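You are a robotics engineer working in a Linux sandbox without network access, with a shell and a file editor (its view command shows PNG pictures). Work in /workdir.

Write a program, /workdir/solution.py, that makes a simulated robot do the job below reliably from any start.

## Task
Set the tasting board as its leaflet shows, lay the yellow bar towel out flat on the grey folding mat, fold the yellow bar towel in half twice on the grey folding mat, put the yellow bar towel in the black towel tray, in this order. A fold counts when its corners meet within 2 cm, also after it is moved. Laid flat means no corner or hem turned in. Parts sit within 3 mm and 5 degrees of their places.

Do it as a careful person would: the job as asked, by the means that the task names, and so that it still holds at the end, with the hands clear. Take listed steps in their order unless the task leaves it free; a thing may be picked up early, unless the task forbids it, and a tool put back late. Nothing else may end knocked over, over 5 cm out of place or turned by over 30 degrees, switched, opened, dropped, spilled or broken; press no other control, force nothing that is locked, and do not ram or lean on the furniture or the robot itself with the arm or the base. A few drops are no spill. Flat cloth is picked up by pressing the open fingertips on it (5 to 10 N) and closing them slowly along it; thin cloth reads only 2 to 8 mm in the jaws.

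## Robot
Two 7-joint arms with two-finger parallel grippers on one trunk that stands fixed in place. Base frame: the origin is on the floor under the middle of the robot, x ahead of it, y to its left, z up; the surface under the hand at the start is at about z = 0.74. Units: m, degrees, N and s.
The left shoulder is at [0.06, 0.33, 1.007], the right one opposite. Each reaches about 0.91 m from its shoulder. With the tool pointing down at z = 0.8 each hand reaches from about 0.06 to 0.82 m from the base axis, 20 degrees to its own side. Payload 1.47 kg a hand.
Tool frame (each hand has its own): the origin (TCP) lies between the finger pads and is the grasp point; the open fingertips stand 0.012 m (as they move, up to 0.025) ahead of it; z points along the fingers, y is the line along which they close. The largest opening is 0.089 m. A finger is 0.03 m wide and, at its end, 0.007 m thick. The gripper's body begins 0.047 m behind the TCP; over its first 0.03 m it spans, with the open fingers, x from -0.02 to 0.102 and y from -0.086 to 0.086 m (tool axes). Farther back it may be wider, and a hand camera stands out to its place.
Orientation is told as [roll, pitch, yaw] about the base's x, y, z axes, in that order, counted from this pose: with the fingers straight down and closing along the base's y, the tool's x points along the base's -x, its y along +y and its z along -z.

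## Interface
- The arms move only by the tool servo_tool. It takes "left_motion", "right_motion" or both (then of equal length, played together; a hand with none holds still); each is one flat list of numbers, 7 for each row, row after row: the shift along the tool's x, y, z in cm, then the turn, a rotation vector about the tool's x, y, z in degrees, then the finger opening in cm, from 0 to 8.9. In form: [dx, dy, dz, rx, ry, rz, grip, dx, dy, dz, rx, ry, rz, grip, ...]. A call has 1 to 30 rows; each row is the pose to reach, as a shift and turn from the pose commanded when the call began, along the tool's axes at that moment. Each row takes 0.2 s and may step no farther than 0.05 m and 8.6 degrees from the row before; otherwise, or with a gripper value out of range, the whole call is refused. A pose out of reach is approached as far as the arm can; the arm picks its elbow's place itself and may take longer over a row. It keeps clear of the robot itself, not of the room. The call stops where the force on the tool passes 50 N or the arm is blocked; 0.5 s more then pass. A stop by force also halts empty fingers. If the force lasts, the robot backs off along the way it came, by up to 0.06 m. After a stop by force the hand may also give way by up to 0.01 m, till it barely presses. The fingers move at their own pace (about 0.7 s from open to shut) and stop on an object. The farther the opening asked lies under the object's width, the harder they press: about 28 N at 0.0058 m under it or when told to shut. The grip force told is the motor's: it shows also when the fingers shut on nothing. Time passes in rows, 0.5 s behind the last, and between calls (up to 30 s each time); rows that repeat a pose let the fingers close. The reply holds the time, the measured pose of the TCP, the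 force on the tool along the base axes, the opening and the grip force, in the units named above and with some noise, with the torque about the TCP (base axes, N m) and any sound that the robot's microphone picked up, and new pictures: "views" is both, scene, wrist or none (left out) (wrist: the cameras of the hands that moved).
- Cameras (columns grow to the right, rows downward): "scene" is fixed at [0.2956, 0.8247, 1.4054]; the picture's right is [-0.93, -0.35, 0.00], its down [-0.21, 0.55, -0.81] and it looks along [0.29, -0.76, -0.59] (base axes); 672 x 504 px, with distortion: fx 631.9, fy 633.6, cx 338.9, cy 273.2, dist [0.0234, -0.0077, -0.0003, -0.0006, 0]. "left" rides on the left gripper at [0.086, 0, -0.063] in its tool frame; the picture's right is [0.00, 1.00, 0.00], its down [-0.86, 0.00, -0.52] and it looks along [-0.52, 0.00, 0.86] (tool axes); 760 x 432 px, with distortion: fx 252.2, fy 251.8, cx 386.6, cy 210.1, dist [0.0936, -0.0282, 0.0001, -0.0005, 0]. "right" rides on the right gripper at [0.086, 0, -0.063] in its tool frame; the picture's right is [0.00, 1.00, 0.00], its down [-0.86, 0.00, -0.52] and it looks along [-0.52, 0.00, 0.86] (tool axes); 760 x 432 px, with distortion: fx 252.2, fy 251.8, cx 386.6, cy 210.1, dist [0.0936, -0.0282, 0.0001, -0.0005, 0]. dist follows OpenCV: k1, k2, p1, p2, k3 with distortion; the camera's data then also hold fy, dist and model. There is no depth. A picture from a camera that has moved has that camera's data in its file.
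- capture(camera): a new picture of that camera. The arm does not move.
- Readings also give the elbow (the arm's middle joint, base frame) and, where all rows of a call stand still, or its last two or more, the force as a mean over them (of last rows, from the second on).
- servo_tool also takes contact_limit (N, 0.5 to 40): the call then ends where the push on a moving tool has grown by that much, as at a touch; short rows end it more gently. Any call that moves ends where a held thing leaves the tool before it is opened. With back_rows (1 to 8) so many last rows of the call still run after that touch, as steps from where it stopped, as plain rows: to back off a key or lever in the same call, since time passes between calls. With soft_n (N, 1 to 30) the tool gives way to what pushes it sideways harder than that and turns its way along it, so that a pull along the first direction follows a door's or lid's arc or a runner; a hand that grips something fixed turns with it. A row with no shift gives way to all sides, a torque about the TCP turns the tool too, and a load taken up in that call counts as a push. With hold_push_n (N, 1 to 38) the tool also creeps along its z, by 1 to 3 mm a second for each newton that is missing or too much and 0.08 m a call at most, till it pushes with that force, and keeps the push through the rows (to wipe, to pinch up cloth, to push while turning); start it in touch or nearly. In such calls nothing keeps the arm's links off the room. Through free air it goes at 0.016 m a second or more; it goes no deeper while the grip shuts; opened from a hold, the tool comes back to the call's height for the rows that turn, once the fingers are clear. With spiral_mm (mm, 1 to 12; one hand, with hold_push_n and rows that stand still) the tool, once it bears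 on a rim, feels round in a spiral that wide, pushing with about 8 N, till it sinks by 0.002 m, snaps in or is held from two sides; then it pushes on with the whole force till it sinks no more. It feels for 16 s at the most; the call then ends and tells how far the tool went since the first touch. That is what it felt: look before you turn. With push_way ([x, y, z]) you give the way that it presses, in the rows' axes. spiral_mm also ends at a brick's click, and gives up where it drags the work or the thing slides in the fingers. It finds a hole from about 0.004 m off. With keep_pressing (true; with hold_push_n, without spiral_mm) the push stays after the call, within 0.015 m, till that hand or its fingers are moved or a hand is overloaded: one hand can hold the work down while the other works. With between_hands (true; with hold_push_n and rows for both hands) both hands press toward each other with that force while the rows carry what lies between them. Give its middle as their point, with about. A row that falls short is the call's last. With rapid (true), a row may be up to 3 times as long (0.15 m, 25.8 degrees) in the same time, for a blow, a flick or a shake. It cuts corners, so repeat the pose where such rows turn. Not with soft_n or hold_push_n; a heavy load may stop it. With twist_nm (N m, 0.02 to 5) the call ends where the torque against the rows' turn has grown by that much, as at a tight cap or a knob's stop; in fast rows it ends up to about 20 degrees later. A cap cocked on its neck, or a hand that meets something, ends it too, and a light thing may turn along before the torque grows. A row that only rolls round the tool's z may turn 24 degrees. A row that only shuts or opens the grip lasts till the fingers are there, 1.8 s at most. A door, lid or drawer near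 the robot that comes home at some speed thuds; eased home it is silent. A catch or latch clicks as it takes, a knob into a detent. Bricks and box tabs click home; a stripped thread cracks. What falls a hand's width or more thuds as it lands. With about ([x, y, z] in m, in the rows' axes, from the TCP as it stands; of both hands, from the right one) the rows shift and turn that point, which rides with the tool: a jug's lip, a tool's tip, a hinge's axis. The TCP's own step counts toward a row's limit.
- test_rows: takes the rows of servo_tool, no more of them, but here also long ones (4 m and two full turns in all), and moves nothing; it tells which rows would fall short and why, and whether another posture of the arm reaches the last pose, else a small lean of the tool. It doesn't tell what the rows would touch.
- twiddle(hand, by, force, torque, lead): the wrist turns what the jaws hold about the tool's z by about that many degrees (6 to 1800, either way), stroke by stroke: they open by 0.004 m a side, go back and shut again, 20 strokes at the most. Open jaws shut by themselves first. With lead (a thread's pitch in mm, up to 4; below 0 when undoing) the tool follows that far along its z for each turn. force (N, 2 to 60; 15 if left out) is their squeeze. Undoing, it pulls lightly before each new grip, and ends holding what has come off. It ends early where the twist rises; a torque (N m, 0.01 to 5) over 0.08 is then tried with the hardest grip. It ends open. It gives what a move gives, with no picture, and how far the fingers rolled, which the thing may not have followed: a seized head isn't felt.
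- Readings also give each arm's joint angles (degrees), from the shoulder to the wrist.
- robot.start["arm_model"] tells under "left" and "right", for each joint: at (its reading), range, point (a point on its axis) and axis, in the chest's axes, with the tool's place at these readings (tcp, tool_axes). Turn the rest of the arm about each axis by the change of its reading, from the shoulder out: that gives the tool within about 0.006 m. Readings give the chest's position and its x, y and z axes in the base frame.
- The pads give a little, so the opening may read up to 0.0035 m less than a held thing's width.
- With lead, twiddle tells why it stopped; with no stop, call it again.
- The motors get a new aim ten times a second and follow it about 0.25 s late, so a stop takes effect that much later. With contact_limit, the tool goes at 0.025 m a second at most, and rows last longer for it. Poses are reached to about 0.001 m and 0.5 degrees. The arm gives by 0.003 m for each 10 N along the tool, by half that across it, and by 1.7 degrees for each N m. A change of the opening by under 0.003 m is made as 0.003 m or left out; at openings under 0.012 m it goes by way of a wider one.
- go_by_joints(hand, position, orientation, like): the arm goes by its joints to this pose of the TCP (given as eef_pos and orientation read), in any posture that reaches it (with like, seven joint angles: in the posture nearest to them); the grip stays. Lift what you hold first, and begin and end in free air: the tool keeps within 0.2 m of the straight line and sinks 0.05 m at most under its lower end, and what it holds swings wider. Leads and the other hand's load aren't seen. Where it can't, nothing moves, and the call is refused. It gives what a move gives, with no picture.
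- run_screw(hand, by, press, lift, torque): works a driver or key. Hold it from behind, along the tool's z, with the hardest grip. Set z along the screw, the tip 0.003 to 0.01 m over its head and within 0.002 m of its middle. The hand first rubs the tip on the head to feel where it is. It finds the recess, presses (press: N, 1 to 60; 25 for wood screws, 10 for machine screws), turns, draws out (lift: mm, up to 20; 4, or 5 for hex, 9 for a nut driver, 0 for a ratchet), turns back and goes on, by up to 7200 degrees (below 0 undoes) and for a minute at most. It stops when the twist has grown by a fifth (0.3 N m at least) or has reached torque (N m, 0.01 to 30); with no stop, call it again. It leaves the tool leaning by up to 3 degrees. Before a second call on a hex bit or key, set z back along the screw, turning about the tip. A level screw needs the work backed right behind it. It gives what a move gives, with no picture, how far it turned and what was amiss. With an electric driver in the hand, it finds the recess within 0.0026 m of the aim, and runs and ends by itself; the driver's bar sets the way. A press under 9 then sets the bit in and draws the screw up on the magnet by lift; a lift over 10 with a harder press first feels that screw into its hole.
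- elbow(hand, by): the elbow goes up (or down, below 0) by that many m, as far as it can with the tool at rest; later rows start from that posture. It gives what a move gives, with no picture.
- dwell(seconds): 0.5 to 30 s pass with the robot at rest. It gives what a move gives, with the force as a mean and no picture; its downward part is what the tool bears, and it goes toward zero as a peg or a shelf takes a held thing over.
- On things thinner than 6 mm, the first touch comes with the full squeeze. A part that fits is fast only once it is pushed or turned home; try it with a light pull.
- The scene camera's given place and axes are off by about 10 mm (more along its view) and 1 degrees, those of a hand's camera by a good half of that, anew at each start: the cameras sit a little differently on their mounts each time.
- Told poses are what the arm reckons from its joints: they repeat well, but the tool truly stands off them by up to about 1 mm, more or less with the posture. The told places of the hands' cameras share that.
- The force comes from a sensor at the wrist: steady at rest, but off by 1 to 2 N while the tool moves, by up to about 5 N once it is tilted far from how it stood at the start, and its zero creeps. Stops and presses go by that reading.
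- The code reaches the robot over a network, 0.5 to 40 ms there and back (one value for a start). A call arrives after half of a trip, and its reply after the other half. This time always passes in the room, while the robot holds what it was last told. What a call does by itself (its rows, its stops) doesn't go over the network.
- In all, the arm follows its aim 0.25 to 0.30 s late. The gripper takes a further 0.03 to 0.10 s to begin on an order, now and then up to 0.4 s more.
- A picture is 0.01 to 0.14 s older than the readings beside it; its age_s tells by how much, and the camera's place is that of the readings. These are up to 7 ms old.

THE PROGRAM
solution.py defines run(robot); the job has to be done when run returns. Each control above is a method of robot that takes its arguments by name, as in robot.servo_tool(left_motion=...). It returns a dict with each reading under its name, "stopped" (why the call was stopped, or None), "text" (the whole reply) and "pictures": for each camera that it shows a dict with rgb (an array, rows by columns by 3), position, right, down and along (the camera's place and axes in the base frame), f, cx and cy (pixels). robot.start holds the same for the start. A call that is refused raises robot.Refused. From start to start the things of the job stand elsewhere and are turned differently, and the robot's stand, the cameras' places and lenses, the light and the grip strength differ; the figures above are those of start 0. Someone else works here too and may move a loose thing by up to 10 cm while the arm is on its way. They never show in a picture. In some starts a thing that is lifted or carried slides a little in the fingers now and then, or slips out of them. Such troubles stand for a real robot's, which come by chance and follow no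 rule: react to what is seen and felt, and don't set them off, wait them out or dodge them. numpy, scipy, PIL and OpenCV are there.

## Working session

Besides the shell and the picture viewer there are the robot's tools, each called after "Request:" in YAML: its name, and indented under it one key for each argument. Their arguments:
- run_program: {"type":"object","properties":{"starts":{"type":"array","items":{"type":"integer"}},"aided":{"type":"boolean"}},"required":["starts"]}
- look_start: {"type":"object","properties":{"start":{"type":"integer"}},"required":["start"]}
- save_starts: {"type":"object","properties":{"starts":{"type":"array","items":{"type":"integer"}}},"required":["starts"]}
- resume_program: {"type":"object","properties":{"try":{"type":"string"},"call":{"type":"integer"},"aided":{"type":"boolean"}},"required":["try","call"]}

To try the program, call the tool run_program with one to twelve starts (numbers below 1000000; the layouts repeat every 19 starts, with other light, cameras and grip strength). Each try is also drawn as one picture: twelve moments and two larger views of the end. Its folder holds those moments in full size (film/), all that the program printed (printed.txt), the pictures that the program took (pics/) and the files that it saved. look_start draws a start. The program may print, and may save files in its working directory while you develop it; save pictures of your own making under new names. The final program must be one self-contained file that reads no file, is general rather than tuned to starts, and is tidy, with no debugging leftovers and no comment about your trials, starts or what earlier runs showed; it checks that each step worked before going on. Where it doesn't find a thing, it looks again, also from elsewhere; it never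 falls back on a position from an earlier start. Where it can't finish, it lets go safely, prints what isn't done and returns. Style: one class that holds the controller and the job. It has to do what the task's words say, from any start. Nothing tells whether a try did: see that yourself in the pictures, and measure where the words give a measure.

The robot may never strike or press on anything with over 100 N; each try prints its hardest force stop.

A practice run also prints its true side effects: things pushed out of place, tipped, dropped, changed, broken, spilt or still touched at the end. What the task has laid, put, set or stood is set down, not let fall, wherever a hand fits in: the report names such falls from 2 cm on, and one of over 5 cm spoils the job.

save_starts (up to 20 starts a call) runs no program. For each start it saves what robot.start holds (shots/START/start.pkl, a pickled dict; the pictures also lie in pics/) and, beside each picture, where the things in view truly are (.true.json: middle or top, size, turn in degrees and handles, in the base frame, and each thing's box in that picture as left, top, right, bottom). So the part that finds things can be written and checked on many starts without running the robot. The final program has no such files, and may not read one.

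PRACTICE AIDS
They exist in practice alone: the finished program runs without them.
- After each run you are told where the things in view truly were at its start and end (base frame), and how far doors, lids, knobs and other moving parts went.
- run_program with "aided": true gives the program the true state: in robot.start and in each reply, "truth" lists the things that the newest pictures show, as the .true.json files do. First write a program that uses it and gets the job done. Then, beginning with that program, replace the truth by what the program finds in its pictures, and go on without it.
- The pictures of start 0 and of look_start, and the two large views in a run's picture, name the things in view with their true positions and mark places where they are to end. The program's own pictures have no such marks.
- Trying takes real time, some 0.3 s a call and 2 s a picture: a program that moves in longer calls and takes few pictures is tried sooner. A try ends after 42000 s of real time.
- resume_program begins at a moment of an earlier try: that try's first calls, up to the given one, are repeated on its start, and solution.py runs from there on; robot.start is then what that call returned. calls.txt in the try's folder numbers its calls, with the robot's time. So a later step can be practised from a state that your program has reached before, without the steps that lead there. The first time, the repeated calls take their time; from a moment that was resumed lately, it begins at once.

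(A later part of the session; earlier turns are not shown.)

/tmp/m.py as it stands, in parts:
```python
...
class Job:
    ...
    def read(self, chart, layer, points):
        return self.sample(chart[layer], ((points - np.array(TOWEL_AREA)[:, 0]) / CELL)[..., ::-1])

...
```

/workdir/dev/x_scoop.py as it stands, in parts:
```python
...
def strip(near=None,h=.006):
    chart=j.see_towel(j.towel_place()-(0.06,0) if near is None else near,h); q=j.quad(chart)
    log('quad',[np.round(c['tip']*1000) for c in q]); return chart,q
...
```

Request:
run_program:
  starts: [412,413,414,415,416,417,418,419,420,421,422,423]
  aided: true

```text
start 412: the program ran to its end; ended at 728 s after 388 calls; force stops 0; side effects: none; picture: runs/115_start412/film.png
truly, at the start (base frame, m): tasting board middle [0.476, 0.223, 0.752], turned -79.0 degrees; orange tasting cup middle [0.277, 0.144, 0.766], turned -23.0 degrees; orange name sign middle [0.292, 0.4, 0.78], turned -146.0 degrees; green tasting cup middle [0.369, 0.414, 0.766], turned 51.0 degrees; green name sign middle [0.306, 0.223, 0.78], turned 56.0 degrees; purple tasting cup middle [0.354, 0.3, 0.766], turned 95.0 degrees; purple name sign middle [0.352, 0.133, 0.78], turned -29.0 degrees; cocoa shaker middle [0.522, 0.398, 0.769], turned -54.0 degrees; yellow bar towel middle [0.67, -0.105, 0.744], its own corners [[0.625, 0.082, 0.741], [0.694, -0.058, 0.743], [0.687, -0.19, 0.743], [0.621, 0.015, 0.742]], 44% lying open; grey folding mat top [0.42, -0.15, 0.74], turned 90.0 degrees; black towel tray inside top [0.67, 0.305, 0.744], turned 90.0 degrees; black towel tray middle [0.67, 0.305, 0.752], turned -90.0 degrees
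truly, at the end (base frame, m): tasting board middle [0.476, 0.223, 0.752], turned -80.0 degrees; orange tasting cup middle [0.442, 0.307, 0.778], turned -63.0 degrees; orange name sign middle [0.497, 0.317, 0.789], turned 100.0 degrees; green tasting cup middle [0.453, 0.242, 0.778], turned -49.0 degrees; green name sign middle [0.508, 0.251, 0.789], turned -80.0 degrees; purple tasting cup middle [0.466, 0.178, 0.778], turned 25.0 degrees; purple name sign middle [0.52, 0.187, 0.789], turned -80.0 degrees; cocoa shaker middle [0.523, 0.124, 0.781], turned -145.0 degrees; yellow bar towel middle [0.672, 0.309, 0.749], its own corners [[0.743, 0.405, 0.755], [0.742, 0.404, 0.753], [0.74, 0.402, 0.746], [0.744, 0.397, 0.745]], 27% lying open; grey folding mat top [0.42, -0.15, 0.74], turned 90.0 degrees; black towel tray inside top [0.67, 0.306, 0.744], turned 90.0 degrees; orange t-shirt middle [0.41, -0.555, 0.749], its own corners (two of the hem, then the upper outer ends) [[0.438, -0.539, 0.748], [0.516, -0.461, 0.755], [0.49, -0.779, 0.741], [0.511, -0.488, 0.748]], the middle of its top edge [0.534, -0.524, 0.742], 46% lying open

start 413: the program ran to its end; ended at 792 s after 433 calls; force stops 0; side effects: none; picture: runs/115_start413/film.png
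truly, at the start (base frame, m): tasting board middle [0.489, 0.162, 0.752], turned -85.0 degrees; orange tasting cup middle [0.283, 0.397, 0.766], turned -84.0 degrees; orange name sign middle [0.321, 0.263, 0.78], turned 1.0 degrees; green tasting cup middle [0.29, 0.081, 0.766], turned 174.0 degrees; green name sign middle [0.362, 0.133, 0.78], turned 158.0 degrees; purple tasting cup middle [0.359, 0.21, 0.766], turned 85.0 degrees; purple name sign middle [0.273, 0.32, 0.78], turned -104.0 degrees; cocoa shaker middle [0.353, 0.076, 0.769], turned -56.0 degrees; yellow bar towel middle [0.676, -0.088, 0.744], its own corners [[0.638, 0.101, 0.741], [0.703, -0.044, 0.743], [0.692, -0.173, 0.743], [0.632, 0.033, 0.742]], 44% lying open; grey folding mat top [0.42, -0.2, 0.74], turned 90.0 degrees; black towel tray inside top [0.67, 0.255, 0.744], turned 90.0 degrees; black towel tray middle [0.67, 0.255, 0.752], turned -90.0 degrees
truly, at the end (base frame, m): tasting board middle [0.489, 0.162, 0.752], turned -85.0 degrees; orange tasting cup middle [0.463, 0.248, 0.778], turned 171.0 degrees; orange name sign middle [0.517, 0.253, 0.789], turned -84.0 degrees; green tasting cup middle [0.469, 0.183, 0.778], turned 140.0 degrees; green name sign middle [0.524, 0.188, 0.789], turned 96.0 degrees; purple tasting cup middle [0.475, 0.117, 0.778], turned 20.0 degrees; purple name sign middle [0.53, 0.123, 0.789], turned 95.0 degrees; cocoa shaker middle [0.527, 0.06, 0.781], turned -100.0 degrees; yellow bar towel middle [0.635, 0.129, 0.749], its own corners [[0.704, 0.318, 0.753], [0.714, 0.313, 0.745], [0.679, 0.038, 0.741], [0.682, 0.031, 0.741]], 41% lying open; grey folding mat top [0.42, -0.2, 0.74], turned 90.0 degrees; black towel tray inside top [0.668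, 0.21, 0.744], turned 88.0 degrees; orange t-shirt middle [0.41, -0.605, 0.749], its own corners (two of the hem, then the upper outer ends) [[0.438, -0.589, 0.748], [0.516, -0.511, 0.755], [0.49, -0.829, 0.741], [0.511, -0.538, 0.748]], the middle of its top edge [0.534, -0.574, 0.742], 46% lying open; short post middle [0.525, 0.725, 0.779], turned 90.0 degrees
Not done: put the towel in the tray (the towel is not in the tray).

start 414: the program ran to its end; ended at 781 s after 411 calls; force stops 0; side effects: none; picture: runs/115_start414/film.png
truly, at the start (base frame, m): tasting board middle [0.427, 0.114, 0.752], turned 83.0 degrees; orange tasting cup middle [0.428, 0.308, 0.766], turned -7.0 degrees; orange name sign middle [0.234, 0.349, 0.78], turned -15.0 degrees; green tasting cup middle [0.41, 0.382, 0.766], turned -86.0 degrees; green name sign middle [0.223, 0.194, 0.78], turned -130.0 degrees; purple tasting cup middle [0.265, 0.286, 0.766], turned 77.0 degrees; purple name sign middle [0.267, 0.117, 0.78], turned 54.0 degrees; cocoa shaker middle [0.35, 0.406, 0.769], turned -18.0 degrees; yellow bar towel middle [0.656, -0.049, 0.744], its own corners [[0.609, 0.137, 0.741], [0.68, 0.001, 0.743], [0.676, -0.13, 0.743], [0.607, 0.07, 0.742]], 44% lying open; grey folding mat top [0.37, -0.15, 0.74], turned 90.0 degrees; black towel tray inside top [0.62, 0.305, 0.744], turned 90.0 degrees; black towel tray middle [0.62, 0.305, 0.752], turned -90.0 degrees
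truly, at the end (base frame, m): tasting board middle [0.437, 0.157, 0.752], turned 79.0 degrees; orange tasting cup middle [0.438, 0.068, 0.778], turned -99.0 degrees; orange name sign middle [0.385, 0.078, 0.789], turned -101.0 degrees; green tasting cup middle [0.45, 0.131, 0.778], turned 162.0 degrees; green name sign middle [0.397, 0.143, 0.789], turned 79.0 degrees; purple tasting cup middle [0.463, 0.196, 0.778], turned -14.0 degrees; purple name sign middle [0.409, 0.207, 0.789], turned 79.0 degrees; cocoa shaker middle [0.43, 0.266, 0.781], turned -129.0 degrees; yellow bar towel middle [0.434, -0.23, 0.746], its own corners [[0.486, -0.12, 0.742], [0.491, -0.133, 0.747], [0.478, -0.127, 0.743], [0.477, -0.128, 0.741]], 26% lying open; grey folding mat top [0.37, -0.15, 0.74], turned 90.0 degrees; black towel tray inside top [0.62, 0.305, 0.744], turned 90.0 degrees; orange t-shirt middle [0.36, -0.555, 0.749], its own corners (two of the hem, then the upper outer ends) [[0.388, -0.539, 0.748], [0.466, -0.461, 0.755], [0.44, -0.779, 0.741], [0.461, -0.488, 0.748]], the middle of its top edge [0.484, -0.524, 0.742], 46% lying open
Not done: put the towel in the tray (the towel is not in the tray).

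start 415: the program ran to its end; ended at 958 s after 523 calls; force stops 0; side effects: none; picture: runs/115_start415/film.png
truly, at the start (base frame, m): tasting board middle [0.489, 0.273, 0.752], turned 92.0 degrees; orange tasting cup middle [0.264, 0.115, 0.766], turned -138.0 degrees; orange name sign middle [0.507, 0.086, 0.78], turned 172.0 degrees; green tasting cup middle [0.373, 0.264, 0.766], turned 33.0 degrees; green name sign middle [0.357, 0.387, 0.78], turned -99.0 degrees; purple tasting cup middle [0.281, 0.226, 0.766], turned -60.0 degrees; purple name sign middle [0.292, 0.314, 0.78], turned -128.0 degrees; cocoa shaker middle [0.372, 0.192, 0.769], turned 0.0 degrees; yellow bar towel middle [0.667, -0.129, 0.744], its own corners [[0.613, 0.055, 0.741], [0.685, -0.08, 0.743], [0.687, -0.212, 0.743], [0.612, -0.012, 0.742]], 44% lying open; grey folding mat top [0.42, -0.2, 0.74], turned 90.0 degrees; black towel tray inside top [0.67, 0.255, 0.744], turned 90.0 degrees; black towel tray middle [0.67, 0.255, 0.752], turned -90.0 degrees
truly, at the end (base frame, m): tasting board middle [0.489, 0.275, 0.752], turned 92.0 degrees; orange tasting cup middle [0.51, 0.187, 0.778], turned -175.0 degrees; orange name sign middle [0.455, 0.186, 0.789], turned 92.0 degrees; green tasting cup middle [0.508, 0.253, 0.778], turned -15.0 degrees; green name sign middle [0.453, 0.252, 0.789], turned 92.0 degrees; purple tasting cup middle [0.506, 0.318, 0.778], turned -117.0 degrees; purple name sign middle [0.451, 0.318, 0.789], turned 91.0 degrees; cocoa shaker middle [0.459, 0.38, 0.781], turned 112.0 degrees; yellow bar towel middle [0.65, 0.252, 0.749], its own corners [[0.717, 0.353, 0.75], [0.714, 0.351, 0.745], [0.719, 0.345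, 0.745], [0.728, 0.324, 0.745]], 27% lying open; grey folding mat top [0.42, -0.2, 0.74], turned 90.0 degrees; black towel tray inside top [0.67, 0.255, 0.744], turned 90.0 degrees; orange t-shirt middle [0.41, -0.605, 0.749], its own corners (two of the hem, then the upper outer ends) [[0.438, -0.589, 0.748], [0.516, -0.511, 0.755], [0.49, -0.829, 0.741], [0.511, -0.538, 0.748]], the middle of its top edge [0.534, -0.574, 0.742], 46% lying open; short post middle [0.525, 0.725, 0.779], turned 90.0 degrees

start 416: the program ran to its end; ended at 629 s after 344 calls; force stops 0; side effects: none; picture: runs/115_start416/film.png
truly, at the start (base frame, m): tasting board middle [0.494, 0.201, 0.752], turned -89.0 degrees; orange tasting cup middle [0.373, 0.084, 0.766], turned 74.0 degrees; orange name sign middle [0.268, 0.414, 0.78], turned 145.0 degrees; green tasting cup middle [0.394, 0.315, 0.766], turned 169.0 degrees; green name sign middle [0.389, 0.175, 0.78], turned 34.0 degrees; purple tasting cup middle [0.263, 0.284, 0.766], turned -74.0 degrees; purple name sign middle [0.354, 0.251, 0.78], turned 23.0 degrees; cocoa shaker middle [0.277, 0.12, 0.769], turned 57.0 degrees; yellow bar towel middle [0.683, -0.092, 0.744], its own corners [[0.646, 0.097, 0.741], [0.71, -0.046, 0.743], [0.698, -0.177, 0.743], [0.64, 0.03, 0.742]], 43% lying open; grey folding mat top [0.42, -0.2, 0.74], turned 90.0 degrees; black towel tray inside top [0.67, 0.255, 0.744], turned 90.0 degrees
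truly, at the end (base frame, m): tasting board middle [0.494, 0.201, 0.752], turned -89.0 degrees; orange tasting cup middle [0.475, 0.289, 0.778], turned 23.0 degrees; orange name sign middle [0.529, 0.29, 0.789], turned 91.0 degrees; green tasting cup middle [0.475, 0.224, 0.778], turned 80.0 degrees; green name sign middle [0.53, 0.224, 0.789], turned -89.0 degrees; purple tasting cup middle [0.477, 0.158, 0.778], turned -153.0 degrees; purple name sign middle [0.531, 0.158, 0.789], turned -89.0 degrees; cocoa shaker middle [0.523, 0.096, 0.781], turned 9.0 degrees; yellow bar towel middle [0.65, 0.255, 0.75], its own corners [[0.703, 0.36, 0.757], [0.703, 0.36, 0.751], [0.705, 0.356, 0.75], [0.705, 0.355, 0.745]], 26% lying open; grey folding mat top [0.42, -0.2, 0.74], turned 90.0 degrees; black towel tray inside top [0.67, 0.255, 0.744], turned 90.0 degrees; orange t-shirt middle [0.41, -0.605, 0.749], its own corners (two of the hem, then the upper outer ends) [[0.438, -0.589, 0.748], [0.516, -0.511, 0.755], [0.49, -0.829, 0.741], [0.511, -0.538, 0.748]], the middle of its top edge [0.534, -0.574, 0.742], 46% lying open; short post middle [0.525, 0.725, 0.779], turned 90.0 degrees

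start 417: the program ran to its end; ended at 1048 s after 547 calls; force stops 0; side effects: none; picture: runs/115_start417/film.png
truly, at the start (base frame, m): tasting board middle [0.48, 0.326, 0.752], turned -89.0 degrees; orange tasting cup middle [0.321, 0.278, 0.766], turned 113.0 degrees; orange name sign middle [0.318, 0.172, 0.78], turned 100.0 degrees; green tasting cup middle [0.348, 0.491, 0.766], turned 31.0 degrees; green name sign middle [0.394, 0.157, 0.78], turned -171.0 degrees; purple tasting cup middle [0.337, 0.372, 0.766], turned 72.0 degrees; purple name sign middle [0.261, 0.387, 0.78], turned -74.0 degrees; cocoa shaker middle [0.266, 0.211, 0.769], turned -77.0 degrees; yellow bar towel middle [0.675, -0.029, 0.744], its own corners [[0.636, 0.159, 0.741], [0.7, 0.02, 0.743], [0.691, -0.111, 0.743], [0.63, 0.092, 0.742]], 43% lying open; grey folding mat top [0.42, -0.1, 0.74], turned 90.0 degrees; black towel tray inside top [0.67, 0.355, 0.744], turned 90.0 degrees; black towel tray middle [0.67, 0.355, 0.752], turned -90.0 degrees
truly, at the end (base frame, m): tasting board middle [0.48, 0.326, 0.752], turned -89.0 degrees; orange tasting cup middle [0.459, 0.414, 0.778], turned -136.0 degrees; orange name sign middle [0.515, 0.415, 0.789], turned -89.0 degrees; green tasting cup middle [0.461, 0.348, 0.778], turned 92.0 degrees; green name sign middle [0.516, 0.349, 0.789], turned 91.0 degrees; purple tasting cup middle [0.463, 0.282, 0.778], turned -31.0 degrees; purple name sign middle [0.518, 0.284, 0.789], turned -89.0 degrees; cocoa shaker middle [0.51, 0.222, 0.781], turned -136.0 degrees; yellow bar towel middle [0.423, -0.083, 0.741], its own corners [[0.566, -0.295, 0.743], [0.297, -0.287, 0.75], [0.283, 0.116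, 0.741], [0.548, 0.107, 0.741]], 100% lying open; grey folding mat top [0.42, -0.1, 0.74], turned 90.0 degrees; black towel tray inside top [0.67, 0.355, 0.744], turned 90.0 degrees; orange t-shirt middle [0.41, -0.505, 0.749], its own corners (two of the hem, then the upper outer ends) [[0.438, -0.49, 0.748], [0.516, -0.411, 0.755], [0.49, -0.73, 0.741], [0.511, -0.438, 0.748]], the middle of its top edge [0.534, -0.475, 0.742], 46% lying open
Not done: lay out and fold the towel; put the towel in the tray (the towel does not lie flat).

start 418: the program ran to its end; ended at 647 s after 355 calls; force stops 0; side effects: none; picture: runs/115_start418/film.png
truly, at the start (base frame, m): tasting board middle [0.52, 0.165, 0.752], turned -94.0 degrees; orange tasting cup middle [0.397, 0.114, 0.766], turned 87.0 degrees; orange name sign middle [0.336, 0.132, 0.78], turned -95.0 degrees; green tasting cup middle [0.402, 0.278, 0.766], turned 32.0 degrees; green name sign middle [0.297, 0.345, 0.78], turned 101.0 degrees; purple tasting cup middle [0.405, 0.195, 0.766], turned 90.0 degrees; purple name sign middle [0.54, 0.342, 0.78], turned 102.0 degrees; cocoa shaker middle [0.329, 0.018, 0.769], turned 163.0 degrees; yellow bar towel middle [0.714, -0.174, 0.745], its own corners [[0.669, 0.013, 0.741], [0.736, -0.127, 0.743], [0.731, -0.258, 0.744], [0.666, -0.054, 0.742]], 44% lying open; grey folding mat top [0.47, -0.25, 0.74], turned 90.0 degrees; black towel tray inside top [0.72, 0.205, 0.744], turned 90.0 degrees
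truly, at the end (base frame, m): tasting board middle [0.52, 0.165, 0.752], turned -94.0 degrees; orange tasting cup middle [0.509, 0.254, 0.778], turned 43.0 degrees; orange name sign middle [0.563, 0.25, 0.789], turned -95.0 degrees; green tasting cup middle [0.504, 0.189, 0.778], turned -12.0 degrees; green name sign middle [0.558, 0.184, 0.789], turned 85.0 degrees; purple tasting cup middle [0.499, 0.122, 0.778], turned 15.0 degrees; purple name sign middle [0.553, 0.118, 0.789], turned 86.0 degrees; cocoa shaker middle [0.54, 0.057, 0.781], turned 119.0 degrees; yellow bar towel middle [0.703, 0.208, 0.749], its own corners [[0.767, 0.307, 0.756], [0.768, 0.305, 0.752], [0.771, 0.301, 0.75], [0.77, 0.3, 0.745]], 26% lying open; grey folding mat top [0.47, -0.25, 0.74], turned 90.0 degrees; black towel tray inside top [0.72, 0.205, 0.744], turned 90.0 degrees; orange t-shirt middle [0.46, -0.655, 0.749], its own corners (two of the hem, then the upper outer ends) [[0.488, -0.639, 0.748], [0.566, -0.561, 0.755], [0.54, -0.879, 0.741], [0.561, -0.588, 0.748]], the middle of its top edge [0.584, -0.624, 0.742], 46% lying open

start 419: the program ran to its end; ended at 703 s after 373 calls; force stops 0; side effects: none; picture: runs/115_start419/film.png
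truly, at the start (base frame, m): tasting board middle [0.486, 0.126, 0.752], turned -95.0 degrees; orange tasting cup middle [0.372, 0.125, 0.766], turned 72.0 degrees; orange name sign middle [0.267, 0.203, 0.78], turned -82.0 degrees; green tasting cup middle [0.36, 0.413, 0.766], turned -180.0 degrees; green name sign middle [0.286, 0.272, 0.78], turned -74.0 degrees; purple tasting cup middle [0.36, 0.227, 0.766], turned 176.0 degrees; purple name sign middle [0.366, 0.337, 0.78], turned 46.0 degrees; cocoa shaker middle [0.277, 0.09, 0.769], turned 9.0 degrees; yellow bar towel middle [0.683, -0.1, 0.744], its own corners [[0.646, 0.089, 0.741], [0.708, -0.055, 0.743], [0.695, -0.186, 0.744], [0.64, 0.023, 0.742]], 44% lying open; grey folding mat top [0.42, -0.2, 0.74], turned 90.0 degrees; black towel tray inside top [0.67, 0.255, 0.744], turned 90.0 degrees; black towel tray middle [0.67, 0.255, 0.752], turned -90.0 degrees
truly, at the end (base frame, m): tasting board middle [0.484, 0.148, 0.752], turned -94.0 degrees; orange tasting cup middle [0.473, 0.238, 0.778], turned 8.0 degrees; orange name sign middle [0.528, 0.234, 0.789], turned -94.0 degrees; green tasting cup middle [0.468, 0.172, 0.778], turned 66.0 degrees; green name sign middle [0.523, 0.168, 0.789], turned -95.0 degrees; purple tasting cup middle [0.463, 0.106, 0.778], turned 102.0 degrees; purple name sign middle [0.517, 0.103, 0.789], turned -95.0 degrees; cocoa shaker middle [0.503, 0.042, 0.781], turned -35.0 degrees; yellow bar towel middle [0.641, 0.257, 0.75], its own corners [[0.702, 0.359, 0.763], [0.7, 0.355, 0.759], [0.7, 0.354, 0.75], [0.699, 0.354, 0.745]], 25% lying open; grey folding mat top [0.42, -0.2, 0.74], turned 90.0 degrees; black towel tray inside top [0.67, 0.255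, 0.744], turned 90.0 degrees; orange t-shirt middle [0.41, -0.605, 0.749], its own corners (two of the hem, then the upper outer ends) [[0.438, -0.59, 0.748], [0.516, -0.511, 0.755], [0.49, -0.83, 0.741], [0.511, -0.538, 0.748]], the middle of its top edge [0.534, -0.575, 0.742], 46% lying open; short post middle [0.525, 0.725, 0.779], turned 90.0 degrees

start 420: the program ran to its end; ended at 661 s after 362 calls; force stops 0; side effects: none; picture: runs/115_start420/film.png
truly, at the start (base frame, m): tasting board middle [0.488, 0.146, 0.752], turned -96.0 degrees; orange tasting cup middle [0.368, 0.069, 0.766], turned -131.0 degrees; orange name sign middle [0.263, 0.222, 0.78], turned -123.0 degrees; green tasting cup middle [0.342, 0.333, 0.766], turned 78.0 degrees; green name sign middle [0.269, 0.316, 0.78], turned -75.0 degrees; purple tasting cup middle [0.342, 0.199, 0.766], turned -59.0 degrees; purple name sign middle [0.36, 0.393, 0.78], turned 179.0 degrees; cocoa shaker middle [0.28, 0.079, 0.769], turned 144.0 degrees; yellow bar towel middle [0.654, -0.14, 0.744], its own corners [[0.624, 0.05, 0.741], [0.678, -0.093, 0.743], [0.664, -0.226, 0.744], [0.616, -0.016, 0.742]], 44% lying open; grey folding mat top [0.42, -0.2, 0.74], turned 90.0 degrees; black towel tray inside top [0.67, 0.255, 0.744], turned 90.0 degrees; black towel tray middle [0.67, 0.255, 0.752], turned -90.0 degrees; valve rod middle [0.6, 0.7, 0.781], turned -90.0 degrees; valve stand middle [0.6, 0.7, 0.753], turned 90.0 degrees; short post middle [0.525, 0.725, 0.779], turned 90.0 degrees; water glass lid middle [0.69, 0.69, 0.747], turned -90.0 degrees
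truly, at the end (base frame, m): tasting board middle [0.488, 0.146, 0.752], turned -96.0 degrees; orange tasting cup middle [0.479, 0.236, 0.778], turned 172.0 degrees; orange name sign middle [0.534, 0.23, 0.789], turned 84.0 degrees; green tasting cup middle [0.472, 0.17, 0.778], turned -18.0 degrees; green name sign middle [0.527, 0.164, 0.789], turned -96.0 degrees; purple tasting cup middle [0.465, 0.105, 0.778], turned -124.0 degrees; purple name sign middle [0.52, 0.099, 0.789], turned 84.0 degrees; cocoa shaker middle [0.505, 0.038, 0.781], turned 98.0 degrees; yellow bar towel middle [0.664, 0.255, 0.749], its own corners [[0.732, 0.351, 0.752], [0.73, 0.351, 0.746], [0.731, 0.348, 0.746], [0.731, 0.344, 0.745]], 26% lying open; grey folding mat top [0.42, -0.2, 0.74], turned 90.0 degrees; black towel tray inside top [0.67, 0.255, 0.744], turned 90.0 degrees; orange t-shirt middle [0.41, -0.605, 0.749], its own corners (two of the hem, then the upper outer ends) [[0.438, -0.59, 0.748], [0.516, -0.511, 0.755], [0.49, -0.83, 0.741], [0.511, -0.538, 0.748]], the middle of its top edge [0.534, -0.575, 0.742], 46% lying open; short post middle [0.525, 0.725, 0.779], turned 90.0 degrees

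start 421: the program ran to its end; ended at 773 s after 408 calls; force stops 0; side effects: none; picture: runs/115_start421/film.png
truly, at the start (base frame, m): tasting board middle [0.471, 0.235, 0.752], turned -89.0 degrees; orange tasting cup middle [0.348, 0.096, 0.766], turned -114.0 degrees; orange name sign middle [0.29, 0.218, 0.78], turned -66.0 degrees; green tasting cup middle [0.356, 0.356, 0.766], turned -153.0 degrees; green name sign middle [0.263, 0.101, 0.78], turned -81.0 degrees; purple tasting cup middle [0.363, 0.274, 0.766], turned 71.0 degrees; purple name sign middle [0.356, 0.208, 0.78], turned -173.0 degrees; cocoa shaker middle [0.347, 0.162, 0.769], turned -97.0 degrees; yellow bar towel middle [0.669, -0.117, 0.744], its own corners [[0.645, 0.074, 0.741], [0.698, -0.072, 0.743], [0.678, -0.202, 0.743], [0.635, 0.007, 0.742]], 43% lying open; grey folding mat top [0.42, -0.2, 0.74], turned 90.0 degrees; black towel tray inside top [0.67, 0.255, 0.744], turned 90.0 degrees; black towel tray middle [0.67, 0.255, 0.752], turned -90.0 degrees
truly, at the end (base frame, m): tasting board middle [0.471, 0.235, 0.752], turned -89.0 degrees; orange tasting cup middle [0.45, 0.323, 0.778], turned -163.0 degrees; orange name sign middle [0.505, 0.324, 0.789], turned -88.0 degrees; green tasting cup middle [0.452, 0.258, 0.778], turned 68.0 degrees; green name sign middle [0.507, 0.258, 0.789], turned -89.0 degrees; purple tasting cup middle [0.453, 0.191, 0.778], turned -8.0 degrees; purple name sign middle [0.509, 0.192, 0.789], turned -89.0 degrees; cocoa shaker middle [0.501, 0.13, 0.781], turned -153.0 degrees; yellow bar towel middle [0.652, 0.259, 0.749], its own corners [[0.716, 0.363, 0.758], [0.716, 0.354, 0.758], [0.716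, 0.354, 0.748], [0.719, 0.351, 0.745]], 27% lying open; grey folding mat top [0.42, -0.2, 0.74], turned 90.0 degrees; black towel tray inside top [0.67, 0.256, 0.744], turned 90.0 degrees; orange t-shirt middle [0.41, -0.605, 0.749], its own corners (two of the hem, then the upper outer ends) [[0.438, -0.589, 0.748], [0.516, -0.511, 0.755], [0.49, -0.829, 0.741], [0.511, -0.538, 0.748]], the middle of its top edge [0.534, -0.574, 0.742], 46% lying open

start 422: the program ran to its end; ended at 694 s after 386 calls; force stops 0; side effects: towel tray was pushed out of place; picture: runs/115_start422/film.png
truly, at the start (base frame, m): tasting board middle [0.545, 0.254, 0.752], turned -91.0 degrees; orange tasting cup middle [0.428, 0.137, 0.766], turned 104.0 degrees; orange name sign middle [0.337, 0.277, 0.78], turned -70.0 degrees; green tasting cup middle [0.415, 0.376, 0.766], turned -69.0 degrees; green name sign middle [0.43, 0.064, 0.78], turned -18.0 degrees; purple tasting cup middle [0.448, 0.215, 0.766], turned 86.0 degrees; purple name sign middle [0.389, 0.293, 0.78], turned 67.0 degrees; cocoa shaker middle [0.351, 0.099, 0.769], turned -8.0 degrees; yellow bar towel middle [0.739, -0.107, 0.744], its own corners [[0.697, 0.081, 0.741], [0.761, -0.061, 0.743], [0.754, -0.193, 0.744], [0.694, 0.014, 0.742]], 44% lying open; grey folding mat top [0.47, -0.2, 0.74], turned 90.0 degrees; black towel tray inside top [0.72, 0.255, 0.744], turned 90.0 degrees; black towel tray middle [0.72, 0.255, 0.752], turned -90.0 degrees
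truly, at the end (base frame, m): tasting board middle [0.545, 0.254, 0.752], turned -91.0 degrees; orange tasting cup middle [0.528, 0.342, 0.778], turned -106.0 degrees; orange name sign middle [0.582, 0.342, 0.789], turned 89.0 degrees; green tasting cup middle [0.527, 0.277, 0.778], turned -169.0 degrees; green name sign middle [0.581, 0.276, 0.789], turned -91.0 degrees; purple tasting cup middle [0.526, 0.211, 0.778], turned 15.0 degrees; purple name sign middle [0.581, 0.209, 0.789], turned -91.0 degrees; cocoa shaker middle [0.572, 0.148, 0.781], turned -58.0 degrees; yellow bar towel middle [0.688, 0.107, 0.749], its own corners [[0.765, 0.295, 0.757], [0.769, 0.291, 0.745], [0.73, 0.04, 0.75], [0.731, 0.038, 0.741]], 41% lying open; grey folding mat top [0.47, -0.2, 0.74], turned 90.0 degrees; black towel tray inside top [0.722, 0.198, 0.744], turned 89.0 degrees; orange t-shirt middle [0.46, -0.605, 0.749], its own corners (two of the hem, then the upper outer ends) [[0.488, -0.589, 0.748], [0.566, -0.511, 0.755], [0.54, -0.829, 0.741], [0.561, -0.538, 0.748]], the middle of its top edge [0.584, -0.574, 0.742], 46% lying open
Not done: put the towel in the tray (the towel is not in the tray).

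start 423: the program ran to its end; ended at 353 s after 211 calls; force stops 0; side effects: none; picture: runs/115_start423/film.png
truly, at the start (base frame, m): tasting board middle [0.421, 0.146, 0.752], turned -84.0 degrees; orange tasting cup middle [0.258, 0.206, 0.766], turned 91.0 degrees; orange name sign middle [0.282, 0.427, 0.78], turned -8.0 degrees; green tasting cup middle [0.234, 0.364, 0.766], turned -144.0 degrees; green name sign middle [0.314, 0.289, 0.78], turned 112.0 degrees; purple tasting cup middle [0.261, 0.136, 0.766], turned 3.0 degrees; purple name sign middle [0.318, 0.133, 0.78], turned -104.0 degrees; cocoa shaker middle [0.342, 0.428, 0.769], turned -96.0 degrees; yellow bar towel middle [0.634, -0.071, 0.744], its own corners [[0.592, 0.116, 0.741], [0.657, -0.024, 0.743], [0.652, -0.153, 0.743], [0.588, 0.05, 0.742]], 44% lying open; grey folding mat top [0.37, -0.15, 0.74], turned 90.0 degrees; black towel tray inside top [0.62, 0.305, 0.744], turned 90.0 degrees; black towel tray middle [0.62, 0.305, 0.752], turned -90.0 degrees
truly, at the end (base frame, m): tasting board middle [0.411, 0.179, 0.752], turned -82.0 degrees; orange tasting cup middle [0.381, 0.263, 0.778], turned 70.0 degrees; orange name sign middle [0.435, 0.271, 0.789], turned -82.0 degrees; green tasting cup middle [0.39, 0.198, 0.778], turned 124.0 degrees; green name sign middle [0.444, 0.206, 0.789], turned 98.0 degrees; purple tasting cup middle [0.4, 0.133, 0.778], turned -38.0 degrees; purple name sign middle [0.454, 0.141, 0.789], turned -82.0 degrees; cocoa shaker middle [0.454, 0.079, 0.781], turned 162.0 degrees; yellow bar towel middle [0.634, -0.071, 0.744], its own corners [[0.592, 0.116, 0.741], [0.657, -0.024, 0.743], [0.652, -0.153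, 0.743], [0.588, 0.05, 0.742]], 44% lying open; grey folding mat top [0.37, -0.15, 0.74], turned 90.0 degrees; black towel tray inside top [0.62, 0.305, 0.744], turned 90.0 degrees; orange t-shirt middle [0.36, -0.555, 0.749], its own corners (two of the hem, then the upper outer ends) [[0.388, -0.539, 0.748], [0.466, -0.461, 0.755], [0.44, -0.779, 0.741], [0.461, -0.488, 0.748]], the middle of its top edge [0.484, -0.524, 0.742], 46% lying open
Not done: set the tasting board; lay out and fold the towel; put the towel in the tray (cannot find the purple cup).
```

```bash
cd /workdir; cat > tmp/st.py <<'E'
import sys,re,glob
for d in sorted(glob.glob('/workdir/runs/'+sys.argv[1]+'*')):
    L=open(d+'/log.txt').read().split('\n'); print('==',d[-3:],L[0])
    i=max([k for k,l in enumerate(L) if 'FOLD' in l] or [len(L)])
    for l in L[i:]:
        if 'look' in l: continue
        l=re.sub(r'(\.\d)\d+',r'\1',re.sub(r'\s+',' ',l.split(' F [')[0]))
        if l.strip(): print('  ',l[:150])
E
python tmp/st.py 115_start41[345]; python tmp/st.py 115_start422
```

```text
== 413 V aside 0.03
    t630 FOLD [-1.6 -2.9 6.0 -1.1 2.6]
    t637 in tray [-313.3 -556.2] [-157.5 -345.2 ]
    t649 hems [459.6 -89.5] 92.8 0.0 -0.8 4.6
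   #348 S tow [ 554 -103 750] al [-17 7 6 4] lat [-4 4 1 -1] z [25 12 2 1] max 32 w 1.9 35.7
   #350 S tow [615 -98 753] al [-16 10 4 2] lat [-3 -4 4 3] z [31 17 3 1] max 35 w 1.9 35.7
   #352 S tow [638 -68 756] al [ 18 40 -28 -30] lat [ 1 -2 1 0] z [36 24 2 1] max 73 w 1.9 35.7
   #354 S tow [674 -15 760] al [ 25 49 -35 -38] lat [ 2 -1 0 -1] z [45 32 3 1] max 91 w 1.9 35.7
   #356 S tow [678 24 774] al [ 55 75 -64 -66] lat [ 4 0 -2 -3] z [71 58 7 1] max 152 w 1.9 35.7
   #358 S tow [683 68 772] al [ 81 103 -90 -94] lat [ 2 -2 1 0] z [68 55 3 1] max 204 w 1.9 35.7
   #360 S tow [690 123 759] al [ 94 118 -104 -107] lat [ 2 0 0 -2] z [44 30 2 1] max 227 w 1.9 35.7
   #362 S tow [692 166 755] al [ 121 144 -131 -135] lat [-1 -3 3 1] z [35 22 2 1] max 279 w 1.9 35.7
   #364 S tow [692 187 752] al [ 140 163 -147 -155] lat [-2 -6 5 3] z [29 16 1 1] max 318 w 1.9 35.7
    t672 towed 87.1 1.9
    t683 in tray [-124.9 -258.7] [ 44.4 101.1]
    t694 hems [691.5 349.4] 84.0 0.0 3.0 0.4
    t698 mishap not all layers of the towel are caught
    t707 in tray [-120.0 -240.8] [ 46.3 108.3]
    t718 hems [690.2 340.3] 84.1 0.0 3.1 0.0
    t722 mishap not all layers of the towel are caught
    t734 in tray [-114.6 -231.6] [ 49.1 109.8]
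    t744 hems [688.0 332.9] 84.3 0.0 3.0 1.9
    t748 mishap not all layers of the towel are caught
    t761 in tray [-115.2 -230.5] [ 50.6 112.5]
    t771 hems [690.3 330.7 ] 84.0 0.0 17.5 0.0
    t775 mishap not all layers of the towel are caught
    t787 in tray [-113.8 -218.8] [ 50.6 110.6]
   PRINT Not done: put the towel in the tray (the towel is not in the tray).
   #433 S end [695 175 745] al [ 143 138 -137 -144] lat [ -9 -19 16 13] z [13 5 1 1] max 288 w 88.9 88.9
== 414 V aside 0
    t622 FOLD [ 0.8 -6.9 7.0 6.1 2.2]
    t628 in tray [-262.7 -597.3] [-107.2 -385.2]
    t640 hems [429.4 -81.0] 93.7 0.0 -0.7 2.9
    t644 mishap not all layers of the towel are caught
    t659 in tray [-263.1 -609.5] [-107.6 -401.4]
    t671 hems [428.7 -97.0] 94.1 0.0 -0.8 2.9
    t675 mishap not all layers of the towel are caught
    t689 in tray [-261.3 -616.4] [-103.0 -406.2]
    t701 hems [ 429.6 -108.2] 94.4 0.0 -0.8 2.3
    t705 mishap not all layers of the towel are caught
    t719 in tray [-265.1 -631.5] [-105.5 -421.7]
    t731 hems [ 426.6 -123.8] 95.4 0.0 -0.8 2.3
    t735 mishap not all layers of the towel are caught
    t749 in tray [-269.3 -632.9] [-103.8 -421.2]
    t761 hems [ 421.4 -121.7] 97.5 0.0 -0.7 2.9
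    t765 mishap not all layers of the towel are caught
    t778 in tray [-269.5 -642.2 ] [ -97.4 -426.2]
   PRINT Not done: put the towel in the tray (the towel is not in the tray).
   #411 S end [ 483 -127 743] al [ 7 -6 0 -1] lat [-3 -8 5 6] z [2 7 3 1] max 16 w 88.9 88.9
== 415 V aside 0.015
    t888 FOLD [-7.8 0.6 2.3 -0.4 6.3]
    t895 in tray [-312.7 -555.6] [-154.8 -347.6]
    t907 hems [441.2 -95.2 ] 95.3 0.0 -0.8 5.3
   #491 S tow [ 551 -110 750] al [-9 4 1 5] lat [-3 3 -2 1] z [19 13 9 1] max 22 w 3.1 35.5
   #493 S tow [ 612 -100 755] al [-5 3 -1 3] lat [-2 3 -3 2] z [27 18 12 1] max 27 w 3.1 35.5
   #495 S tow [664 -58 760] al [-5 3 -1 3] lat [-2 4 -3 1] z [31 24 17 6] max 26 w 3.1 35.5
   #497 S tow [707 -2 767] al [-4 4 -2 3] lat [-1 4 -3 0] z [38 31 25 14] max 25 w 3.1 35.5
   #499 S tow [716 72 798] al [-6 3 -1 4] lat [-1 3 -2 0] z [70 62 55 46] max 25 w 2.9 35.5
   #501 S tow [717 152 797] al [-5 3 -1 4] lat [-1 3 -2 0] z [69 62 54 43] max 27 w 2.9 35.5
   #503 S tow [718 220 769] al [-1 5 3 -7] lat [ 0 5 0 -5] z [45 37 29 5] max 40 w 2.9 35.5
   #505 S tow [719 291 760] al [ 0 8 5 -12] lat [ 2 7 1 -10] z [34 25 17 5] max 33 w 2.9 35.5
   #507 S tow [716 341 754] al [ 5 7 5 -17] lat [ 3 11 -1 -12] z [28 14 8 5] max 34 w 2.9 35.5
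    t930 towed 87.5 2.9
    t939 in tray [ -97.2 -113.4] [ 57.1 102.7]
   #523 S end [720 343 746] al [ 10 8 2 -19] lat [ 3 6 1 -8] z [10 5 5 5] max 31 w 88.8 88.3
== 422 V aside 0.03
    t539 FOLD [-4.7 -4.2 6.6 0.7 8.0]
    t546 in tray [-365.4 -558.1] [-211.0 -346.3]
    t558 hems [454.5 -94.9 ] 93.2 0.0 -0.5 4.0
   #306 S tow [ 551 -103 751] al [-16 4 6 6] lat [ 0 6 -2 -3] z [30 10 3 1] max 36 w 2.1 35.9
   #308 S tow [614 -94 755] al [-17 5 5 6] lat [ 0 2 -1 0] z [33 15 9 1] max 39 w 2.1 35.9
   #310 S tow [673 -76 757] al [-15 7 4 4] lat [-1 -1 1 1] z [37 21 10 1] max 40 w 2.1 35.9
   #312 S tow [699 -44 760] al [ 18 40 -29 -29] lat [ 6 4 -5 -5] z [45 29 6 1] max 75 w 2.1 35.9
   #314 S tow [722 2 769] al [ 32 55 -43 -44] lat [ 7 6 -6 -7] z [62 46 7 1] max 109 w 2.1 35.9
   #316 S tow [730 49 777] al [ 53 75 -63 -64] lat [ 8 4 -6 -6] z [77 62 7 1] max 152 w 2.1 35.9
   #318 S tow [736 108 770] al [ 64 89 -76 -77] lat [ 7 3 -5 -5] z [64 49 4 1] max 173 w 2.1 35.9
   #320 S tow [737 153 760] al [ 88 113 -100 -101] lat [ 4 -1 -1 -2] z [45 30 5 1] max 216 w 2.1 35.9
   #322 S tow [738 202 756] al [ 109 133 -120 -122] lat [ 1 -5 2 2] z [36 21 6 1] max 255 w 2.1 35.9
   #324 S tow [737 215 755] al [ 111 136 -123 -125] lat [ 0 -6 3 3] z [32 17 10 1] max 261 w 2.1 35.9
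    t582 towed 87.1 2.1
    t592 in tray [-124.8 -236.9] [ 45.1 101.0]
    t603 hems [711. 353.] 90.0 0.0 3.7 0.0
    t606 mishap not all layers of the towel are caught
    t616 in tray [-128.3 -229.0] [ 42.5 103.2]
    t627 hems [711. 339.] 90.0 0.0 3.6 0.0
    t631 mishap not all layers of the towel are caught
    t641 in tray [-124.9 -225.6] [ 47.3 103.6]
    t652 hems [713. 325.] 90.0 0.0 3.7 0.0
    t656 mishap not all layers of the towel are caught
    t666 in tray [-122.6 -221.8] [ 48.1 102.0]
    t676 hems [713. 309.] 90.0 0.0 3.5 0.0
    t680 mishap not all layers of the towel are caught
    t690 in tray [-120.6 -231.1] [ 48.6 101.0]
   PRINT Not done: put the towel in the tray (the towel is not in the tray).
   #386 S end [749 166 748] al [ 129 125 -126 -128] lat [-16 -20 19 18] z [17 5 10 1] max 259 w 88.4 88.8
```

```bash
cd /workdir; python tmp/st.py 115 | grep -v "S tow" | awk '/^==/{p=($2!=413&&$2!=414&&$2!=415&&$2!=422)} p'; python tmp/st.py 115 | awk '/^==/{printf "\n%s ",$2} /S tow/{for(i=1;i<=NF;i++) if($i=="max") printf "%s/%s ",$(i+1),$(i+3)}'; echo; for d in runs/115_*; do echo -n "${d: -3} "; grep -B1 "FOLD" $d/log.txt | grep look | sed 's/.*look right//; s/top.* d / d /' | tr '\n' ' '; echo; done
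```

```text
== 412 V aside 0.015
    t641 FOLD [-5.1 -6.9 -0.9 -5.1 1.7]
    t648 in tray [-303.0 -553.3] [-148.5 -348.9]
    t660 hems [443.9 -41.1] 93.9 0.0 -0.0 3.2
    t684 towed 86.3 3.2
    t692 in tray [-100.2 -109.3] [ 50.8 108.1]
    t707 in tray [ -72.3 -108.6] [ 74.3 107.2]
   #388 S end [742 402 750] al [ 3 2 0 -5] lat [-1 0 2 -2] z [15 13 6 5] max 12 w 88.8 88.8
== 416 V aside 0.03
    t558 FOLD [-6.6 0.4 2.8 3.4 3.8 ]
    t565 in tray [-312.2 -563.4] [-155.6 -353.1]
    t578 hems [454.5 -98.9] 95.1 0.0 -0.7 3.3
    t600 towed 87.4 3.3
    t608 in tray [ -97.6 -110.6 ] [ 62.4 103.4]
   #344 S end [704 358 751] al [ 2 2 -2 -3] lat [ 1 1 -1 -1] z [17 11 10 5] max 13 w 88.8 88.8
== 417 V aside 0
    t671 FOLD [ -2.5 1.0 -23.0 6.5 13.8]
    t675 flat? blunt [-2.9 -0.1 2.7 4.1] misfit [-136.6 5.4 -155.6 11.5 13.0]
    t675 corners [(array([0.4, 0.1 ]), 1.0), (array([0.3, 0.1]), 0.4), (array([0.3, 0.1]), 0.4), (array([ 0.4, -0.3]), 0.3), (array([ 0.4, -0.3]), 0.3), 
    t675 pair {'worth': np.float64(0.3), 'hem': 'long', 'order': ('right', 'left'), 'draw': array([-0., -0.]), 'short': None, 'yaws': {'left': (np.float6
    t680 corner right [ 0.4 -0.3] [array([ 0.4, -0.3])]
    t688 gather [2.3]
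    t693 corner left [0.4 0.1 ] [array([0.4, 0.0])]
    t701 gather [3.6]
    t711 taut 0.3 1.2
    t728 flat? blunt [-0.0 -1.2 1.3 0.1 ] misfit [-115.5 -16.8 -78.1 -25.0 -23.3]
    t728 corners [(array([ 0.4, -0.3]), 1.0), (array([0.4, 0.0]), 1.0), (array([0.2, 0.0]), 0.7), (array([ 0.3 , -0.3]), 0.4), (array([ 0.3 , -0.3]), 0.4
    t728 pair {'worth': np.float64(2.5), 'hem': 'long', 'order': ('left', 'right'), 'draw': array([-0., 0.]), 'short': None, 'yaws': {'left': (np.float64
    t737 corner left [0.4 0.0] [array([0.4, 0.0 ])]
    t745 gather [2.3]
    t750 corner right [ 0.4 -0.3] [array([ 0.4, -0.3 ])]
    t757 gather [2.1]
    t777 taut 0.4 0.7
    t796 flat? blunt [-1.0 0.2 -1.0 1.6 ] misfit [-126.7 3.4 -1.9 31.3 4.7]
    t796 corners [(array([0.2, 0.1]), 1.0), (array([ 0.5, -0.2]), 1.0), (array([0.4, 0.1]), 1.0), (array([ 0.2 , -0.3]), 1.0), (array([ 0.4, -0.0]), 0.0)
    t796 pair {'worth': np.float64(2.5), 'hem': 'long', 'order': ('left', 'right'), 'draw': array([-0., 0.]), 'short': None, 'yaws': {'left': (np.float64
    t804 corner left [0.4 0.1] [array([0.4 , 0.1])]
    t812 gather [1.6]
    t817 corner left [0.4 0.1] [array([0.4, 0.1])]
    t825 gather [2.1]
    t830 corner right [ 0.5 -0.2] [array([ 0.5, -0.2])]
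    t838 gather [2.3]
    t845 taut 0.3 0.7
    t865 flat? blunt [11.2 9.7 -0.1 -0.1] misfit [ -1.9 -11.4 -6.0 -19.2 17.1]
    t903 flat? blunt [ 5.5 9.7 1.3 -0.1] misfit [ 5.3 -15.4 -8.3 -9.6 14.9]
    t926 flat? blunt [ 5.5 10.5 -0.1 2.7] misfit [ 4.5 -8.3 -8.8 -13.4 15.7]
    t926 corners [(array([0.2, 0.1]), 0.9), (array([0.5, 0.1 ]), 0.8), (array([ 0.5, -0.3]), 1.0), (array([ 0.2, -0.2]), 0.9)]
    t926 pair {'worth': np.float64(2.5), 'hem': 'long', 'order': ('left', 'right'), 'draw': array([-0., 0.]), 'short': None, 'yaws': {'left': (np.float64
    t935 corner left [0.2 0.1] [array([0.2, 0.1])]
    t943 gather [2.1]
    t947 corner right [ 0.2 -0.2] [array([ 0.2, -0.2])]
    t955 gather [2.1]
    t965 taut 0.3 1.7
    t981 flat? blunt [11.9 9.7 0.6 0.6 ] misfit [ 0.1 -4.7 -0.1 -14.5 13.7]
    t1019 flat? blunt [3.4 9.1 1.3 0.6] misfit [ 6.9 -11.4 -1.0 -4.5 11.0]
    t1042 flat? blunt [4.1 8.4 1.3 1.3] misfit [ 9.2 -7.0 -0.1 -6.8 9.8]
   PRINT Not done: lay out and fold the towel; put the towel in the tray (the towel does not lie flat).
   #547 S end [424 -90 744] al [-205 -197 206 197] lat [-142 126 141 -125] z [ 3 10 1 1] max 499 w 88.4 88.9
== 418 V aside 0.015
    t570 FOLD [-5.0 -4.1 5.9 3.7 4.3]
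    t576 in tray [-361.8 -550.9] [-209.3 -340.9]
    t589 hems [ 443.2 -137.0] 92.9 0.0 -0.5 3.5
    t614 towed 86.9 3.2
    t624 in tray [ -92.5 -107.7] [ 53.5 106.0]
   #355 S end [769 303 751] al [ 4 2 -2 -3] lat [ 2 1 -2 -1] z [16 12 10 5] max 13 w 88.9 88.9
== 419 V aside 0.03
    t632 FOLD [-3.1 -2.5 5.0 2.5 2.5]
    t639 in tray [-307.8 -568.4] [-155.8 -358.5]
    t651 hems [ 460.1 -102.8] 92.3 0.0 -0.4 3.6
    t674 towed 87.3 3.2
    t682 in tray [ -98.8 -107.0] [ 48.7 104.7]
   #373 S end [700 356 754] al [ 3 -1 -2 -2] lat [-2 0 0 1] z [23 19 10 5] max 18 w 88.8 88.8
== 420 V aside 0
    t570 FOLD [-4.4 -4.0 7.5 2.6 2.6]
    t576 in tray [-315.3 -567.0] [-161.4 -357.0]
    t588 hems [ 427.2 -103.0] 93.0 0.0 -0.6 3.5
    t613 towed 87.7 3.2
    t621 in tray [ -81.4 -108.7] [ 64.8 105.4]
   #362 S end [731 348 747] al [ 3 3 0 -4] lat [-1 1 0 0] z [12 6 6 5] max 9 w 88.7 88.5
== 421 V aside 0.015
    t671 FOLD [-1.5 -3.5 5.4 5.0 4.1]
    t678 in tray [-311.5 -554.4] [-156.2 -342.3]
    t690 hems [442.1 -86.9 ] 93.0 0.0 -0.7 1.6
    t693 mishap not all layers of the towel are caught
    t711 in tray [-311.0 -539.2] [-159.0 -329.2]
    t723 hems [443.5 -75.4] 92.9 0.0 -0.7 3.6
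    t745 towed 87.1 3.2
    t753 in tray [ -94.3 -100.4] [ 55.3 113.5 ]
   #408 S end [717 356 752] al [ 8 -2 -2 -5] lat [ 1 1 1 -2] z [18 18 8 5] max 17 w 88.8 88.4
== 423 V aside 0

412 24/3.2 27/3.2 26/3.2 26/3.2 26/3.2 28/3.2 29/3.2 25/3.2 22/3.2 
413 32/1.9 35/1.9 73/1.9 91/1.9 152/1.9 204/1.9 227/1.9 279/1.9 318/1.9 
414 
415 22/3.1 27/3.1 26/3.1 25/3.1 25/2.9 27/2.9 40/2.9 33/2.9 34/2.9 
416 22/3.3 22/3.3 22/3.3 21/3.3 20/3.3 23/3.3 20/3.3 21/3.3 22/3.3 
417 
418 25/3.2 27/3.2 29/3.2 26/3.2 26/3.2 24/3.2 26/3.2 29/3.2 28/3.2 28/3.2 
419 29/3.2 30/3.2 29/3.2 29/3.2 27/3.2 28/3.2 29/3.2 32/3.2 29/3.2 
420 18/3.2 13/3.2 16/3.2 15/3.2 20/3.2 22/3.2 17/3.2 17/3.2 13/3.2 14/3.2 
421 34/3.2 35/3.2 34/3.2 32/3.2 29/3.2 34/3.2 39/3.2 36/3.2 32/3.2 
422 36/2.1 39/2.1 40/2.1 75/2.1 109/2.1 152/2.1 173/2.1 216/2.1 255/2.1 261/2.1 
423 
412  [[479,-369,744],[485,-361,757],[484,43,752],[486,43,741]]  d 16 11 412 404 412 404  [[488,-40,753],[484,-41,746],[489,-45,743],[491,-46,741]]  d 8 3 13 7 11 9 
413  [[480,-425,748],[488,-415,757],[487,-7,750],[487,-10,741]]  d 15 9 415 408 418 405  [[490,-88,745],[493,-93,742],[490,-99,744],[491,-101,741]]  d 6 3 13 7 11 8 
414  [[480,-405,743],[488,-398,751],[484,7,753],[487,9,746]]  d 13 7 414 405 412 407  [[492,-87,749],[494,-93,748],[489,-87,745],[491,-86,741]]  d 6 4 8 8 5 10 
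415  [[480,-415,742],[491,-410,751],[482,-8,758],[481,-6,741]]  d 15 17 409 402 407 404  [[488,-94,752],[489,-93,748],[491,-101,749],[490,-99,741]]  d 4 8 12 8 8 9 
416  [[480,-413,742],[488,-407,753],[484,-5,754],[483,-4,743]]  d 14 11 409 402 408 403  [[488,-96,751],[487,-96,744],[489,-101,744],[488,-101,741]]  d 7 3 11 5 8 5 
417  [[478,-316,743],[481,-298,757],[486,97,751],[485,95,741]]  d 23 10 411 395 413 393 
418  [[480,-464,743],[490,-459,752],[483,-54,753],[483,-52,741]]  d 14 12 412 405 410 407  [[488,-138,751],[489,-138,746],[491,-140,745],[490,-138,741]]  d 5 4 10 3 7 5 
419  [[484,-434,744],[487,-429,752],[485,-23,751],[484,-23,741]]  d 9 10 411 406 411 406  [[489,-101,750],[486,-103,749],[489,-106,743],[488,-106,741]]  d 3 2 10 7 8 8 
420  [[481,-435,742],[489,-425,752],[484,-25,748],[484,-24,746]]  d 16 2 411 400 410 401  [[488,-107,749],[488,-108,743],[489,-110,743],[489,-109,741]]  d 6 2 8 2 6 2 
421  [[480,-414,743],[478,-395,762],[485,-3,753],[486,-3,741]]  d 26 12 411 392 411 392  [[488,-95,763],[488,-100,747],[490,-93,748],[492,-93,741]]  d 16 7 22 7 15 10 
422  [[480,-415,743],[489,-411,752],[483,-8,761],[482,-7,745]]  d 13 16 408 403 407 404  [[486,-96,754],[489,-98,753],[491,-100,752],[490,-102,741]]  d 3 11 14 3 6 12 
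423 
```

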